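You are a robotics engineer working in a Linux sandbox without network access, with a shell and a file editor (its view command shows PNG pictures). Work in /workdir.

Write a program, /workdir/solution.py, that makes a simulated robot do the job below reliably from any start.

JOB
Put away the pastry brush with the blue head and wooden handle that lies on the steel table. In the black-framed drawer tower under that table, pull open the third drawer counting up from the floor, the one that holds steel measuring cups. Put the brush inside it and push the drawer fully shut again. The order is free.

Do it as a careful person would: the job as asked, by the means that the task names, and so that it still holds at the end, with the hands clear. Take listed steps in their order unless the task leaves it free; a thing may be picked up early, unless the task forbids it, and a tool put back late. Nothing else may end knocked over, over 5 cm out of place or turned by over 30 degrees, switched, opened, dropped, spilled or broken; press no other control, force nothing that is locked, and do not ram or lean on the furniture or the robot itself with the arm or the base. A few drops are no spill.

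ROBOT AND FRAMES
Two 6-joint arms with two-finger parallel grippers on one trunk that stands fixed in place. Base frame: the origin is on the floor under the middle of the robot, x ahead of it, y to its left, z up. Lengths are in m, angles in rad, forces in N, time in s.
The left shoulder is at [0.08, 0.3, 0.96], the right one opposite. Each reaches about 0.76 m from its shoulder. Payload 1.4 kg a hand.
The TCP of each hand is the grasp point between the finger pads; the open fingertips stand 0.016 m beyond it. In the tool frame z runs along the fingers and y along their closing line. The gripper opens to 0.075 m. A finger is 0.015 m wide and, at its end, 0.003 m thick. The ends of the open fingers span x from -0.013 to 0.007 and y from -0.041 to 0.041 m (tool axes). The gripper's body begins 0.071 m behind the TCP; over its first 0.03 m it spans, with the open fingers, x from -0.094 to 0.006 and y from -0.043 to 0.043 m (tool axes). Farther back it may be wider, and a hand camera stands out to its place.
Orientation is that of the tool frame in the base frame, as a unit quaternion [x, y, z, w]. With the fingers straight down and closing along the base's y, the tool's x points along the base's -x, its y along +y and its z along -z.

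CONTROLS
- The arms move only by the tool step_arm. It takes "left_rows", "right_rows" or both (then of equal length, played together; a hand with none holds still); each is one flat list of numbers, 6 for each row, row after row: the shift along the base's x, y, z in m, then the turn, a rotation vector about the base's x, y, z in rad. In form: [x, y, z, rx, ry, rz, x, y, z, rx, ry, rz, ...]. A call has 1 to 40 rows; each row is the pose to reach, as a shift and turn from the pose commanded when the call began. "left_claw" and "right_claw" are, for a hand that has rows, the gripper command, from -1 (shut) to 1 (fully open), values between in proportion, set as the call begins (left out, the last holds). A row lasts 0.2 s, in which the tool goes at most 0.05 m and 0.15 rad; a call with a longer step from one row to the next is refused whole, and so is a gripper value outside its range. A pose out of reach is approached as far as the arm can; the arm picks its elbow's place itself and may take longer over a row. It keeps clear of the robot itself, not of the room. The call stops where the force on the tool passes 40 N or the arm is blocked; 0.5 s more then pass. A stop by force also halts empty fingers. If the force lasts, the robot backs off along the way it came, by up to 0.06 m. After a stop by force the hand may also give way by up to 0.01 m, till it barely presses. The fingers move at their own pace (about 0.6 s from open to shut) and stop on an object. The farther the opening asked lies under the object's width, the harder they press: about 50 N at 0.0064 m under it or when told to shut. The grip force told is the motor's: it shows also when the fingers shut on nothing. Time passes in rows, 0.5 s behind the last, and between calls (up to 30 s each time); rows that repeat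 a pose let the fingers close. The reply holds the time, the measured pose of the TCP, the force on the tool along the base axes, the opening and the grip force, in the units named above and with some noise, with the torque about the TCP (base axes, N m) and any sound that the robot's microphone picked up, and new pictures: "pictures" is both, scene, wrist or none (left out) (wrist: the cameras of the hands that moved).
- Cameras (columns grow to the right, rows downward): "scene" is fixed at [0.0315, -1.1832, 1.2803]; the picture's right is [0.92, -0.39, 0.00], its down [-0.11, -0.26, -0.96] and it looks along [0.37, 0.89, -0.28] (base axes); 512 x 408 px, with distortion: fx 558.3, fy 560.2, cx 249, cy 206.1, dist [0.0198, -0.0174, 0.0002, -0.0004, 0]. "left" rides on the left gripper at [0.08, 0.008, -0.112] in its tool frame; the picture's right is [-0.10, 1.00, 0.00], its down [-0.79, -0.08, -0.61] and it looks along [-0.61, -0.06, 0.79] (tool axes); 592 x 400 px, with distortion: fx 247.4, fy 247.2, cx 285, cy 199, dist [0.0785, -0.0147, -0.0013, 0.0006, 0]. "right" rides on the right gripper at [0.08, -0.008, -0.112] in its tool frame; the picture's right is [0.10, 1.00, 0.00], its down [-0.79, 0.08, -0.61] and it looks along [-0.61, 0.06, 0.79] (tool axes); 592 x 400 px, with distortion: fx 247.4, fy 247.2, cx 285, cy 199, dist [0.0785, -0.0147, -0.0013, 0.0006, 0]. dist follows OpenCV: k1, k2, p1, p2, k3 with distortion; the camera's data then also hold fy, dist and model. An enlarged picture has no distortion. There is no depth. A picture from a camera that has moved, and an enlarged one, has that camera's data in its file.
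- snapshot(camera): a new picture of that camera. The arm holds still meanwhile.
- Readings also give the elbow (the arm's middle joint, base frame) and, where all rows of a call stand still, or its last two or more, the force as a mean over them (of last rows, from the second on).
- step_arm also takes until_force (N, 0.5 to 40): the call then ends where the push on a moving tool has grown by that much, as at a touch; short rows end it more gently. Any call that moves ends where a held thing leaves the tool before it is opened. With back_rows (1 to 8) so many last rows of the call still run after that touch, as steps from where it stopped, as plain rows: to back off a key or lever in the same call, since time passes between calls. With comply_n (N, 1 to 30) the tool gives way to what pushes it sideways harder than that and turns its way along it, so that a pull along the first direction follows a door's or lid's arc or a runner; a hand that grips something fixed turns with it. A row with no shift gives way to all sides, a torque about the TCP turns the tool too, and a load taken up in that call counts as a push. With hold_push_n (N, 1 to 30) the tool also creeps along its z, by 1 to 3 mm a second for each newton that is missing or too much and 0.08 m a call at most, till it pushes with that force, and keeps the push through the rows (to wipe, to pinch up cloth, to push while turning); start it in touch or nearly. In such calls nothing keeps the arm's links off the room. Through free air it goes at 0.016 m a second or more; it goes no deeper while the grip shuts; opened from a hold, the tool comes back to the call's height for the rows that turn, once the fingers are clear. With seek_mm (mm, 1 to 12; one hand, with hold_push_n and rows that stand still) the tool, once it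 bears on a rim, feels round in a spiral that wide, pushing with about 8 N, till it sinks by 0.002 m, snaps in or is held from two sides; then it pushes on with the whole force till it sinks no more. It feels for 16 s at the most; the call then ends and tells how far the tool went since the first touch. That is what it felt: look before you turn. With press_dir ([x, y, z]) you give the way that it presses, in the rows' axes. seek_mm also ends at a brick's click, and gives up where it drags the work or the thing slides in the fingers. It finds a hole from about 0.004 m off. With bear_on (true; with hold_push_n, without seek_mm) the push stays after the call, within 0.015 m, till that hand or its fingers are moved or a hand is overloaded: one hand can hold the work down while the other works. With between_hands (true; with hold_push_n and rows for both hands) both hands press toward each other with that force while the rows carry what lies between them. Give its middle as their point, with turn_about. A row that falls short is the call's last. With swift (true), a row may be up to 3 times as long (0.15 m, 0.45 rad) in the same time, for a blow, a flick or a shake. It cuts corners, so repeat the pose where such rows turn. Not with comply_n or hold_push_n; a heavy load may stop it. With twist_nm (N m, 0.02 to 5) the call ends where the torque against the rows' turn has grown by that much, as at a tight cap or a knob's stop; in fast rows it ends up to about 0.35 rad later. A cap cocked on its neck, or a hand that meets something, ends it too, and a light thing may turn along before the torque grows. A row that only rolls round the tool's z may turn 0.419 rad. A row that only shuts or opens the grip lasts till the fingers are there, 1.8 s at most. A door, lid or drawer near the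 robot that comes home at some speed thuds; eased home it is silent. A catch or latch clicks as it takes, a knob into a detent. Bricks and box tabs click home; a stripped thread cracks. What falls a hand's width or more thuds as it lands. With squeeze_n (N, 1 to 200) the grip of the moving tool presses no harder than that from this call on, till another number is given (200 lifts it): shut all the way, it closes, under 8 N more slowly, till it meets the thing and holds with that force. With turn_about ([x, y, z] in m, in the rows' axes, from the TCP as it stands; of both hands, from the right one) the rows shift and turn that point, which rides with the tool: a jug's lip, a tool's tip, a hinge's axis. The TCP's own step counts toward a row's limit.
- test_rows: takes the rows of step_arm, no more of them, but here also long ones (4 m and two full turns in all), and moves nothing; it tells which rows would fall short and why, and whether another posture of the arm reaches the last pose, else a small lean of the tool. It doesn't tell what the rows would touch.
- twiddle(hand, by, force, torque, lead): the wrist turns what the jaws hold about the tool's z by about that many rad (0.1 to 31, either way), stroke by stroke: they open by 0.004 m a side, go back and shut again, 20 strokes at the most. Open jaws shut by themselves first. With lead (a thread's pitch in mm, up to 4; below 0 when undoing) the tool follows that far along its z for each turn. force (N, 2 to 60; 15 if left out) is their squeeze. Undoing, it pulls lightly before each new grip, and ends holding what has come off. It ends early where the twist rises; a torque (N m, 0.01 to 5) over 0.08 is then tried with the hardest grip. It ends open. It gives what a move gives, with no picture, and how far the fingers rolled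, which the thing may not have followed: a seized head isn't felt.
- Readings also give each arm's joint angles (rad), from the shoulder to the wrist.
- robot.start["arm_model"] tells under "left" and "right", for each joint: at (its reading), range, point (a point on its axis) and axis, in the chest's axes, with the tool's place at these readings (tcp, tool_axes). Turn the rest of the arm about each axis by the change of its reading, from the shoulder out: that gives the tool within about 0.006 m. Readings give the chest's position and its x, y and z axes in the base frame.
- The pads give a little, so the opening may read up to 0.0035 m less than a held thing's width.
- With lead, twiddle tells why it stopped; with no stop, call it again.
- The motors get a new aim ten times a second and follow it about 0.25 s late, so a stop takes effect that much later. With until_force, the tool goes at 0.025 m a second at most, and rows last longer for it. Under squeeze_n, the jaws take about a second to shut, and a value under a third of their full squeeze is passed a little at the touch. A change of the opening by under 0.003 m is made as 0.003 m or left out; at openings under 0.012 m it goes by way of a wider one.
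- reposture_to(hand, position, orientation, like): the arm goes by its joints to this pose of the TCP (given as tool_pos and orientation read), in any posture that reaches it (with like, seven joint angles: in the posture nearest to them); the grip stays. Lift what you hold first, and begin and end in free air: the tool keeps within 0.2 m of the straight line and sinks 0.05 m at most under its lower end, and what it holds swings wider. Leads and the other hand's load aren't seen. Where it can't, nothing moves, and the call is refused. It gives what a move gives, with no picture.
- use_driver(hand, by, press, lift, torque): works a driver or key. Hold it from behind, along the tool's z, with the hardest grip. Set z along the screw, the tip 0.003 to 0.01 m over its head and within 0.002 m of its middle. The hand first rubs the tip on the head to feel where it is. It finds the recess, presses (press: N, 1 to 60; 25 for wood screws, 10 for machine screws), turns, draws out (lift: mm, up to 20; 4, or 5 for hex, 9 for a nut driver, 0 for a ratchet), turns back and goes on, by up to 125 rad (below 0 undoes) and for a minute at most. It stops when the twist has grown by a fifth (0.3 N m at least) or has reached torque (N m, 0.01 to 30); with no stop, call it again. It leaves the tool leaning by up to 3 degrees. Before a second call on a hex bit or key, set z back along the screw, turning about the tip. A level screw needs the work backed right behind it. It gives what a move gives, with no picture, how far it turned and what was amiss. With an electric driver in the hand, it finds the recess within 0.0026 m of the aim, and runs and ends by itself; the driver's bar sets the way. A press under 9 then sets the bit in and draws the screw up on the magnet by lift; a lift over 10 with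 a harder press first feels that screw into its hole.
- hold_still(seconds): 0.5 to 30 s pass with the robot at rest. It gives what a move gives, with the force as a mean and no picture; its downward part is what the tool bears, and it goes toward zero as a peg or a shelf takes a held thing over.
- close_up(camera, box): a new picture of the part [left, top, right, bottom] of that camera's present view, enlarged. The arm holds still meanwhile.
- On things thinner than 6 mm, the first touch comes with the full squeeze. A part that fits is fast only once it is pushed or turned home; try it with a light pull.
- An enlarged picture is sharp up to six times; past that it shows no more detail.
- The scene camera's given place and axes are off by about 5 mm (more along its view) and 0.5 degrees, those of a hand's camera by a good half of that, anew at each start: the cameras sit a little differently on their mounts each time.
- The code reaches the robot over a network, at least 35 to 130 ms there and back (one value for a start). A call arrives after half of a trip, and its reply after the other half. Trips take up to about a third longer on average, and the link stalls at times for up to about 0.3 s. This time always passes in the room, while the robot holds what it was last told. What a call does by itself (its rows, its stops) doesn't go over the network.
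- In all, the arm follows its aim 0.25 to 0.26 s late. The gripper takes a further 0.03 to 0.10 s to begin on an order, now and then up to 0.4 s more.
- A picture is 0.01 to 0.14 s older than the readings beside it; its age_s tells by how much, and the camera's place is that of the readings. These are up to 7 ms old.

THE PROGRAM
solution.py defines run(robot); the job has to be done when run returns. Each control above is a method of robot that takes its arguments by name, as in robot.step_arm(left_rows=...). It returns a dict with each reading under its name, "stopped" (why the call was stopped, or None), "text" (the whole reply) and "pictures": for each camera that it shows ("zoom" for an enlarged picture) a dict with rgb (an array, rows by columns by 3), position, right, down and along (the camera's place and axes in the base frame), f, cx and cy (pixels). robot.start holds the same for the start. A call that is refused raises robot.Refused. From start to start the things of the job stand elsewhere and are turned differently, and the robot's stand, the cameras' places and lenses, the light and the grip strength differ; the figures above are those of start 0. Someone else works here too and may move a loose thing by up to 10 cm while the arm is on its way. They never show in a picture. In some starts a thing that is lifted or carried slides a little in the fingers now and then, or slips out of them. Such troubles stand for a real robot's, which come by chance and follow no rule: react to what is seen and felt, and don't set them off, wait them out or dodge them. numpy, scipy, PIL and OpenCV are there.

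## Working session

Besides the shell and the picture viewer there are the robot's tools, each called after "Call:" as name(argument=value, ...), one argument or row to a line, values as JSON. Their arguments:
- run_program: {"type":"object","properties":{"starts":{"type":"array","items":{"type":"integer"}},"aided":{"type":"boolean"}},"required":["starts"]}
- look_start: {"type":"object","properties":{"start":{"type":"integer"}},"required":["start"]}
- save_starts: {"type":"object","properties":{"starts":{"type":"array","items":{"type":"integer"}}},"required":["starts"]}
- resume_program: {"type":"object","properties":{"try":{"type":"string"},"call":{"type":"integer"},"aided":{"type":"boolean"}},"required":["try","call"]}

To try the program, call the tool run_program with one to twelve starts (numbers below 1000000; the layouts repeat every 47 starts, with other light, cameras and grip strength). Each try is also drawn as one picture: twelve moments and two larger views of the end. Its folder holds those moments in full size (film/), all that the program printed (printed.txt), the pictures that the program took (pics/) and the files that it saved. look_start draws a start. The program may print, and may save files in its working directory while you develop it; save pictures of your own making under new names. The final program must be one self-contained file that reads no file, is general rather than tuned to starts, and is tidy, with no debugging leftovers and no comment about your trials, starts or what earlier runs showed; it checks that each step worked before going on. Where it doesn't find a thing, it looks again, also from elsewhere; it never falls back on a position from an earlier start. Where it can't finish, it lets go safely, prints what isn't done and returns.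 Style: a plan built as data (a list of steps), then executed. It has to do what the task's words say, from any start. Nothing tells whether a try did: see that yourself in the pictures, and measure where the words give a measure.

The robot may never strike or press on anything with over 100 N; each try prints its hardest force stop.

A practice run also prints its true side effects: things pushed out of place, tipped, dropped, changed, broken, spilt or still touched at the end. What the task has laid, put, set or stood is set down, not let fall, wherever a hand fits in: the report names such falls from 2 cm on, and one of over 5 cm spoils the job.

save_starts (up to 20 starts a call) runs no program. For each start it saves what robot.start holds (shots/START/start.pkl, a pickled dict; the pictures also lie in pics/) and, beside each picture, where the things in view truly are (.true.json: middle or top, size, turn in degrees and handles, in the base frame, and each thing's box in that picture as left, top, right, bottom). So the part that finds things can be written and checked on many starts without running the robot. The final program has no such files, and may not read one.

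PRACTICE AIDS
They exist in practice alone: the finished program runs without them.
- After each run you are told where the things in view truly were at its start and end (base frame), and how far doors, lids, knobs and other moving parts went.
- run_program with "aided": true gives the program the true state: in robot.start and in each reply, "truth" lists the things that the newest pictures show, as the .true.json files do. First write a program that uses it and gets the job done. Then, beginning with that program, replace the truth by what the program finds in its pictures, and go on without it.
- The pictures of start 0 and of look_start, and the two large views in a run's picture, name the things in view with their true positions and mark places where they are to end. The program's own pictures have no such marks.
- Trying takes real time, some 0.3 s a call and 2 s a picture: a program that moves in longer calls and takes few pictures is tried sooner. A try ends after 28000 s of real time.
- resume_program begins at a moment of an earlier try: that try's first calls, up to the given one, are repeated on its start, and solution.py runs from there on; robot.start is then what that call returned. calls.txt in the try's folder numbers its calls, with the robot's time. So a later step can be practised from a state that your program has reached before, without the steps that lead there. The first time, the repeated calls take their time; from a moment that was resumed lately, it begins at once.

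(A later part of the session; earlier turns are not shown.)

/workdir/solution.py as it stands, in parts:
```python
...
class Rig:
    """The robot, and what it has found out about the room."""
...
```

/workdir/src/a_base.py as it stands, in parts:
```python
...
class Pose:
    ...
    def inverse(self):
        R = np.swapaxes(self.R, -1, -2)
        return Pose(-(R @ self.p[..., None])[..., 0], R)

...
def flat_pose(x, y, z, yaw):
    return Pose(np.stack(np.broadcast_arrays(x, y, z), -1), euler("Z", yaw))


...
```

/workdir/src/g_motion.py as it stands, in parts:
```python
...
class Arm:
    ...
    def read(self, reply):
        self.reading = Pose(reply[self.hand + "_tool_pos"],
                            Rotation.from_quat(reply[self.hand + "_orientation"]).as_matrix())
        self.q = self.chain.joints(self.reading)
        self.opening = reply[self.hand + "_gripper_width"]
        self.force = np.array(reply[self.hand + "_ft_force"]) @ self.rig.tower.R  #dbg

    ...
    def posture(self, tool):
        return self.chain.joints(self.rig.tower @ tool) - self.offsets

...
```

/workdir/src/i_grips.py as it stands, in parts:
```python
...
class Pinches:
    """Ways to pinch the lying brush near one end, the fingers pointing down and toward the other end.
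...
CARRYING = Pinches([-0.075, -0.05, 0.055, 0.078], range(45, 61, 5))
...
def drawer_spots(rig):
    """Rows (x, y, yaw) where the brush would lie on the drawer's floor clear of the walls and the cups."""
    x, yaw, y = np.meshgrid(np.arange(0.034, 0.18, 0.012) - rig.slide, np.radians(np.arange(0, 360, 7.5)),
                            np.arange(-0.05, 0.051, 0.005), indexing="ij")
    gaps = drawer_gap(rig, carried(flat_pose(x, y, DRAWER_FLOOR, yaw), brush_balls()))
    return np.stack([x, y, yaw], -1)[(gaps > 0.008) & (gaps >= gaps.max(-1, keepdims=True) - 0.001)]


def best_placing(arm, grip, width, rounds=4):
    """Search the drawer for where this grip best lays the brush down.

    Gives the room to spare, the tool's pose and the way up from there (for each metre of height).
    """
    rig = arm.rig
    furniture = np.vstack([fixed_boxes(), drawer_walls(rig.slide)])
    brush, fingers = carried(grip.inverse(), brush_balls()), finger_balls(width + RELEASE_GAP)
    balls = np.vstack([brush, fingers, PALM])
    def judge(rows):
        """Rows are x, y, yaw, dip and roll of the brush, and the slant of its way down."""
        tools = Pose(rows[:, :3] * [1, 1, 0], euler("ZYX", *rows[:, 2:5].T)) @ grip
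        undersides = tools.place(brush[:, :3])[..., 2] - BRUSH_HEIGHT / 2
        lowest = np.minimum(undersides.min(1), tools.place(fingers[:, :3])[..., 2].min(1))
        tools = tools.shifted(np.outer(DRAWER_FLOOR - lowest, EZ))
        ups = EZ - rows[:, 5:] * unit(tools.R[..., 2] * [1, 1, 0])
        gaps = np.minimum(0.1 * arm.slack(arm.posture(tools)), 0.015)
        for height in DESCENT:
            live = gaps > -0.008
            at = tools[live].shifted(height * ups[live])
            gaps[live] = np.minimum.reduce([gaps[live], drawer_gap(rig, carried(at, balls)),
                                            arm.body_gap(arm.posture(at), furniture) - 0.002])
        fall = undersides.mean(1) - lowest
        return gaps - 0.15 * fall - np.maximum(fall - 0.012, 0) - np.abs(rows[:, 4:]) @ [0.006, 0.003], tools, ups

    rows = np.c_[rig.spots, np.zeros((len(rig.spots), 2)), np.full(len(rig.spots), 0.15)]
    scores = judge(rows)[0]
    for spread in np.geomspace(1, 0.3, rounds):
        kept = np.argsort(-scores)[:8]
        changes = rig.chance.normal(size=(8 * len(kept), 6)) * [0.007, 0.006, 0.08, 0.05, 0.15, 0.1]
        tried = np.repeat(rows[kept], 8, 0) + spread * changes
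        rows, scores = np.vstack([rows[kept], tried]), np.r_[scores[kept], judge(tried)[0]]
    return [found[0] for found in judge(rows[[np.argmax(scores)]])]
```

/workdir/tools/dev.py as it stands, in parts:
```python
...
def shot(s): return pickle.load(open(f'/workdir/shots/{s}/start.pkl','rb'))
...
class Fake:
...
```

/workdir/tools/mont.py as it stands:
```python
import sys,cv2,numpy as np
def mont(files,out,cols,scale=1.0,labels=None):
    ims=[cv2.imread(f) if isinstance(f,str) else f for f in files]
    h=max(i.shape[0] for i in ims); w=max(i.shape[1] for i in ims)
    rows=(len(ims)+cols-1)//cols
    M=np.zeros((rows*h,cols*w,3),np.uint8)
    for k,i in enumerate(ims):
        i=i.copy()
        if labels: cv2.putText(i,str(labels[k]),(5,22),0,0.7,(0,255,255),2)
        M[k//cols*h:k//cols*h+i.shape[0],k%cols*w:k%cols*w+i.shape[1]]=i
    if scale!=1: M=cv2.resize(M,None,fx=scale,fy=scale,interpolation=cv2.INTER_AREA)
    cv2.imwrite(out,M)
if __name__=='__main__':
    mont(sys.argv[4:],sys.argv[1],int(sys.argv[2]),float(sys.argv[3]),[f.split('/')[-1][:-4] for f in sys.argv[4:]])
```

```bash
cd /workdir/tools; cat > t_pl.py <<'E'
from dev import *
rig=Rig(Fake(shot(0)))
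for sl in map(float,sys.argv[1:]):
  rig.slide=sl
  rig.cups=np.array([[0.106,0.055,0.039],[0.16,0.061,0.008],[0.19,0.064,0.008],[0.127,-0.076,0.039],[0.181,-0.066,0.008],[0.21,-0.059,0.008]])-[rig.slide,0,0]
  rig.spots=drawer_spots(rig); print('slide',sl,len(rig.spots))
  for tw in [(0.623,0.086,0),(0.723,0.086,0),(0.784,-0.238,-np.pi/4)]:
    rig.tower=flat_pose(tw[0],tw[1],0,tw[2])
    for a in rig.arms:
        t0=time.time(); R=[best_placing(a,CARRYING.tools[k],CARRYING.width[k]) for k in range(len(CARRYING.width))]
        g=np.array([r[0] for r in R]); k=g.argmax(); B=R[k][1]@CARRYING.tools[k].inverse()
        print(np.round(tw,2),a.hand[0],round(time.time()-t0,1),B.p+[rig.slide,0,0],Rotation.from_matrix(B.R).as_euler('ZYX',True).round(),R[k][2][0].round(2),np.maximum(np.round(g*1000),-9).astype(int).reshape(4,-1).tolist())
E
python t_pl.py 0.25 0.268
```

```text
slide 0.25 182
[0.62 0.09 0.  ] l 8.7 [ 0.143 -0.009  0.529] [6. 7. 2.] -0.24 [[7, 9, 12, 10], [11, 10, 10, 8], [6, 7, 7, 6], [4, 5, 8, 8]]
[0.62 0.09 0.  ] r 7.6 [ 0.147 -0.011  0.524] [-1.  4.  5.] -0.21 [[9, 10, 10, 10], [10, 10, 9, 9], [6, 7, 6, 7], [5, 6, 9, 8]]
[0.72 0.09 0.  ] l 6.7 [ 0.15  -0.016  0.522] [ 2.  3. -1.] -0.26 [[5, 9, 10, 9], [8, 10, 9, 9], [6, 4, 7, 5], [2, 5, 7, 6]]
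[0.72 0.09 0.  ] r 5.2 [ 0.126 -0.008  0.526] [28.  5.  2.] -0.07 [[1, -1, -3, -3], [1, 1, -2, -3], [-2, -3, -4, -4], [-1, -2, -4, -3]]
[ 0.78 -0.24 -0.79] l 1.8 [0.05  0.027 0.519] [-93.  -1.   1.] 0.0 [[-9, -9, -9, -9], [-9, -8, -9, -9], [-9, -9, -9, -9], [-9, -9, -9, -9]]
[ 0.78 -0.24 -0.79] r 5.6 [ 0.146 -0.007  0.52 ] [19.  0.  9.] -0.02 [[-3, -2, -2, -3], [-2, -3, -2, -2], [-3, -4, -4, -3], [-3, -3, -3, -3]]
slide 0.268 182
[0.62 0.09 0.  ] l 6.9 [ 0.144 -0.008  0.522] [5. 3. 1.] -0.04 [[11, 11, 12, 12], [9, 8, 10, 9], [6, 6, 6, 5], [5, 8, 6, 10]]
[0.62 0.09 0.  ] r 6.7 [ 0.149 -0.012  0.53 ] [5. 8. 1.] -0.06 [[9, 12, 11, 11], [10, 12, 9, 9], [6, 5, 7, 8], [5, 6, 6, 10]]
[0.72 0.09 0.  ] l 7.0 [ 0.152 -0.019  0.528] [-4.  7.  1.] -0.27 [[10, 12, 12, 12], [8, 10, 11, 9], [6, 7, 7, 7], [6, 7, 8, 9]]
[0.72 0.09 0.  ] r 6.4 [ 0.147 -0.003  0.529] [ 8.  7. 15.] -0.18 [[5, 4, 2, 2], [4, 4, 3, 1], [2, 1, 1, -3], [1, 2, 0, -2]]
[ 0.78 -0.24 -0.79] l 1.6 [0.038 0.02  0.519] [-97.   1.   0.] 0.01 [[-9, -9, -9, -9], [-9, -9, -8, -9], [-9, -9, -9, -9], [-9, -9, -9, -9]]
[ 0.78 -0.24 -0.79] r 5.7 [ 0.055 -0.013  0.529] [97.  7. -6.] -0.01 [[3, 3, 4, 3], [-1, 3, 2, 3], [-1, -1, -2, -2], [0, -2, -1, -1]]
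```

```bash
cd /workdir/tools; sed -i 's/gaps = np.minimum(0.1 \* arm.slack(arm.posture(tools)), 0.015)/gaps = np.minimum(0.2 * arm.slack(arm.posture(tools)), 0.015)/' ../src/i_grips.py; cat > t_pl2.py <<'E'
from dev import *
rig=Rig(Fake(shot(0)))
C=Pinches([-0.085,-0.07, -0.05,-0.03, 0.055, 0.078], range(35, 91, 5))
for sl in map(float,sys.argv[1:]):
  rig.slide=sl
  rig.cups=np.array([[0.106,0.055,0.039],[0.16,0.061,0.008],[0.19,0.064,0.008],[0.127,-0.076,0.039],[0.181,-0.066,0.008],[0.21,-0.059,0.008]])-[rig.slide,0,0]
  rig.spots=drawer_spots(rig); print('slide',sl,len(rig.spots))
  for tw,ai in [((0.623,0.086,0),1),((0.723,0.086,0),1),((0.784,-0.238,-np.pi/4),1),((0.784,0.238,np.pi/4),0)]:
        rig.tower=flat_pose(tw[0],tw[1],0,tw[2]); a=rig.arms[ai]
        t0=time.time(); R=[best_placing(a,C.tools[k],C.width[k]) for k in range(len(C.width))]
        g=np.array([r[0] for r in R]); k=g.argmax(); B=R[k][1]@C.tools[k].inverse()
        print(np.round(tw,2),a.hand[0],round(time.time()-t0,1),B.p+[rig.slide,0,0],Rotation.from_matrix(B.R).as_euler('ZYX',True).round(),R[k][2][0].round(2))
        Y=np.array([np.degrees((r[1]@C.tools[k].inverse()).yaw) for k,r in enumerate(R)]).round().astype(int)
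        for a_,b_ in zip(np.maximum(np.round(g*1000),-9).astype(int).reshape(6,-1),Y.reshape(6,-1)): print('   ',a_,b_)
E
python t_pl2.py 0.265
```

```text
slide 0.265 182
[0.62 0.09 0.  ] r 38.1 [ 0.136 -0.012  0.526] [3. 5. 2.] -0.07
    [-3 -2  9 12 12 12 11 11 10  6 -3  0] [89 84 -3  4 -2  3  5  1  0 19 95 98]
    [-3  8 10 11 12 13 10  9  7  0 -3  2] [87 -1  0  2 -2  3  3 10  9 27 85 98]
    [-3  6 10 11 11 10  7  8  3 -3 -3 -4] [83 -4  0 -1  1  1 17 14 23 87 90 85]
    [-4  5  6  4  5  5  3 -3 -3 -3 -4 -4] [89  6 -1 13  7 36 31 97 90 94 84 88]
    [-4  4  6  6  5  7  5  4  2 -4 -4 -4] [ -89  180  179  176 -179  174 -179 -151 -168  -93  -87  -91]
    [-4 -4  6  8  9 10  9  7  7  2 -4 -4] [ -98  -97  180 -178 -179 -173 -177 -180 -179 -165  -95  -90]
[0.72 0.09 0.  ] r 20.7 [0.151 0.007 0.529] [13.  7. 17.] -0.29
    [-3 -3  5  7  4  1 -3 -2 -3 -3 -4 -6] [87 89  9 13 21 21 89 89 85 84 87 88]
    [-4  4  7  3  3  0 -2 -3 -3 -4 -6 -7] [90  9 14 24 22 27 88 89 91 90 90 92]
    [-2  6  3  3  3 -3 -3 -2 -3 -4 -6 -7] [23  1 27 17 25 43 82 89 90 94 90 87]
    [-4  3 -2  2  1 -3 -3 -3 -5 -5 -9 -9] [85 12 26 28 26 88 83 94 98 89 86 92]
    [-4  4 -2  2  1 -3 -3 -3 -3 -4 -6 -8] [ -90 -177 -160 -168 -163  -94  -87  -99  -90  -90  -85  -88]
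    [-4  4  4  2  5 -3 -3 -2 -4 -5 -6 -7] [-102 -173 -173 -163 -166  -99  -94  -91  -92  -90  -88  -89]
[ 0.78 -0.24 -0.79] r 19.3 [ 0.132 -0.016  0.53 ] [16.  8. 12.] -0.12
    [ 1  0 -1  1  5  0  2  1  0 -3 -6 -7] [92 90 91 93 16 91 95 96 97 84 88 97]
    [-3 -3 -2  4  1  4 -2  1 -3 -4 -9 -9] [ 95  83  96  99  97  17  91 100  91  90  85  90]
    [-2  0  0  1 -3 -2  2 -2 -3 -9 -9 -9] [94 22 27 27 88 36 96 83 78 90 99 88]
    [-2 -2 -3  0 -2  1 -2 -3 -5 -9 -9 -9] [92 90 85 35 38 92 84 86 87 87 87 89]
    [-3 -2 -2  0 -2 -3 -1 -4 -4 -7 -9 -9] [-89 -88 -88 -91 -89 -96 -91 -92 -88 -85 -86 -93]
    [-2 -2  0  0 -2 -1 -2 -2 -4 -3 -9 -9] [-93 -89 -91 -90 -92 -89 -77 -91 -93 -91 -90 -88]
[0.78 0.24 0.79] l 19.2 [0.046 0.022 0.529] [-99.   7.   5.] -0.02
    [-2 -2 -2 -1  0 -2  3  2 -3 -4 -4 -9] [-90 -81 -94 -75 -97 -96 -99 -91 -86 -89 -86 -90]
    [-2 -1 -1 -2  0  1  0 -3 -3 -4 -9 -9] [-99 -92 -92 -93 -91 -94 -97 -84 -92 -89 -77 -87]
    [-2 -1 -1 -1  0 -1 -3 -3 -3 -9 -9 -9] [-93 -97 -96 -97 -95 -92 -86 -90 -87 -90 -96 -96]
    [-3 -3 -1 -2 -1 -2 -3 -4 -6 -9 -9 -9] [-93 -87 -91 -87 -93 -93 -84 -91 -94 -91 -91 -89]
    [-4 -3 -3 -3 -3 -3 -3 -3 -9 -9 -9 -9] [96 92 99 92 86 98 90 93 90 89 87 92]
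    [-3 -3 -3 -2 -3 -3 -2 -3 -3 -5 -9 -9] [ 91  96  97 105 102  97  89 100  87  93  86  93]
```

```bash
cd /workdir/tools; python - <<'E'
s=open('../src/i_grips.py').read()
a=s.index("    rows = np.c_[rig.spots, np.zeros")
s=s[:a]+'''    def scattered(rows, count, spread):
        changes = rig.chance.normal(size=(count * len(rows), 6)) * [0.007, 0.006, 0.08, 0.06, 0.15, 0.1]
        return np.repeat(rows, count, 0) + spread * changes

    rows = np.c_[rig.spots, np.zeros((len(rig.spots), 2)), np.full(len(rig.spots), 0.15)]
    rows = np.vstack([rows, scattered(rows, rounds // 4, np.array([0.3, 0.3, 0.3, 1.3, 1.3, 1]))])
    scores = judge(rows)[0]
    for spread in np.geomspace(1, 0.2, rounds):
        order = np.argsort(-scores)
        lengthwise = np.abs(np.cos(rows[order, 2])) > 0.7
        kept = np.r_[order[lengthwise][:5], order[~lengthwise][:3]]
        tried = scattered(rows[kept], 8, spread)
        rows, scores = np.vstack([rows[kept], tried]), np.r_[scores[kept], judge(tried)[0]]
    return [found[0] for found in judge(rows[[np.argmax(scores)]])]
'''
s=s.replace("def best_placing(arm, grip, width, rounds=4):","def best_placing(arm, grip, width, rounds):")
open('../src/i_grips.py','w').write(s)
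E
cat > t_pl2.py <<'E'
from dev import *
rig=Rig(Fake(shot(0)))
C=Pinches([-0.085,-0.075, -0.05, 0.078], range(45, 71, 5))
for sl in map(float,sys.argv[1:]):
  rig.slide=sl
  rig.cups=np.array([[0.106,0.055,0.039],[0.16,0.061,0.008],[0.19,0.064,0.008],[0.127,-0.076,0.039],[0.181,-0.066,0.008],[0.21,-0.059,0.008]])-[rig.slide,0,0]
  rig.spots=drawer_spots(rig); print('slide',sl,len(rig.spots))
  for tw,ai,rounds in [((0.623,0.086,0),1,6),((0.784,-0.238,-np.pi/4),1,6),((0.784,-0.238,-np.pi/4),1,20)]:
        rig.tower=flat_pose(tw[0],tw[1],0,tw[2]); a=rig.arms[ai]
        t0=time.time(); R=[best_placing(a,C.tools[k],C.width[k],rounds) for k in range(len(C.width))]
        g=np.array([r[0] for r in R]); k=g.argmax(); B=R[k][1]@C.tools[k].inverse()
        print(np.round(tw,2),a.hand[0],round(time.time()-t0,1),B.p+[rig.slide,0,0],Rotation.from_matrix(B.R).as_euler('ZYX',True).round(),R[k][2][0].round(2),a.posture(R[k][1]))
        Y=np.array([np.degrees((r[1]@C.tools[k].inverse()).yaw) for k,r in enumerate(R)]).round().astype(int)
        for a_,b_ in zip(np.maximum(np.round(g*1000),-9).astype(int).reshape(4,-1),Y.reshape(4,-1)): print('   ',a_,b_)
E
python t_pl2.py 0.265
```

```text
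slide 0.265 182
[0.62 0.09 0.  ] r 18.1 [ 0.139 -0.016  0.526] [ 1.  5. -0.] -0.19 [0.841 1.581 0.958 0.298 0.318 0.781]
    [10 11 12 12 13 11] [ 3  0  3 10  9  6]
    [10 12 12 13 12 11] [ 3  4 -1  1 -1  2]
    [10 11 11 10  8  7] [ 2  1  5 -3 15 18]
    [ 7  7 11 12 10  9] [-173 -179 -168 -178 -177  180]
[ 0.78 -0.24 -0.79] r 12.7 [0.134 0.005 0.531] [18.  8. 23.] -0.11 [0.303 1.648 0.868 0.04  0.102 0.898]
    [2 2 8 5 6 5] [100  94  18  19   8   6]
    [7 7 6 7 6 2] [13 14 31 15  6 -2]
    [ 4  5  2  2  2 -1] [27 14 97 23 -4 27]
    [-1  4  5  5  2 -3] [ -90 -155 -165 -162 -167  -92]
[ 0.78 -0.24 -0.79] r 44.5 [0.133 0.003 0.53 ] [18.  8. 19.] -0.04 [0.313 1.662 0.817 0.107 0.131 0.867]
    [7 7 9 8 4 5] [19 18 18 14 30  8]
    [6 7 9 8 7 2] [23 18 19 16  6 96]
    [5 6 4 4 3 1] [18 17 15 98 97 -8]
    [4 5 5 7 5 3] [-161 -164 -169 -166 -174 -178]
```

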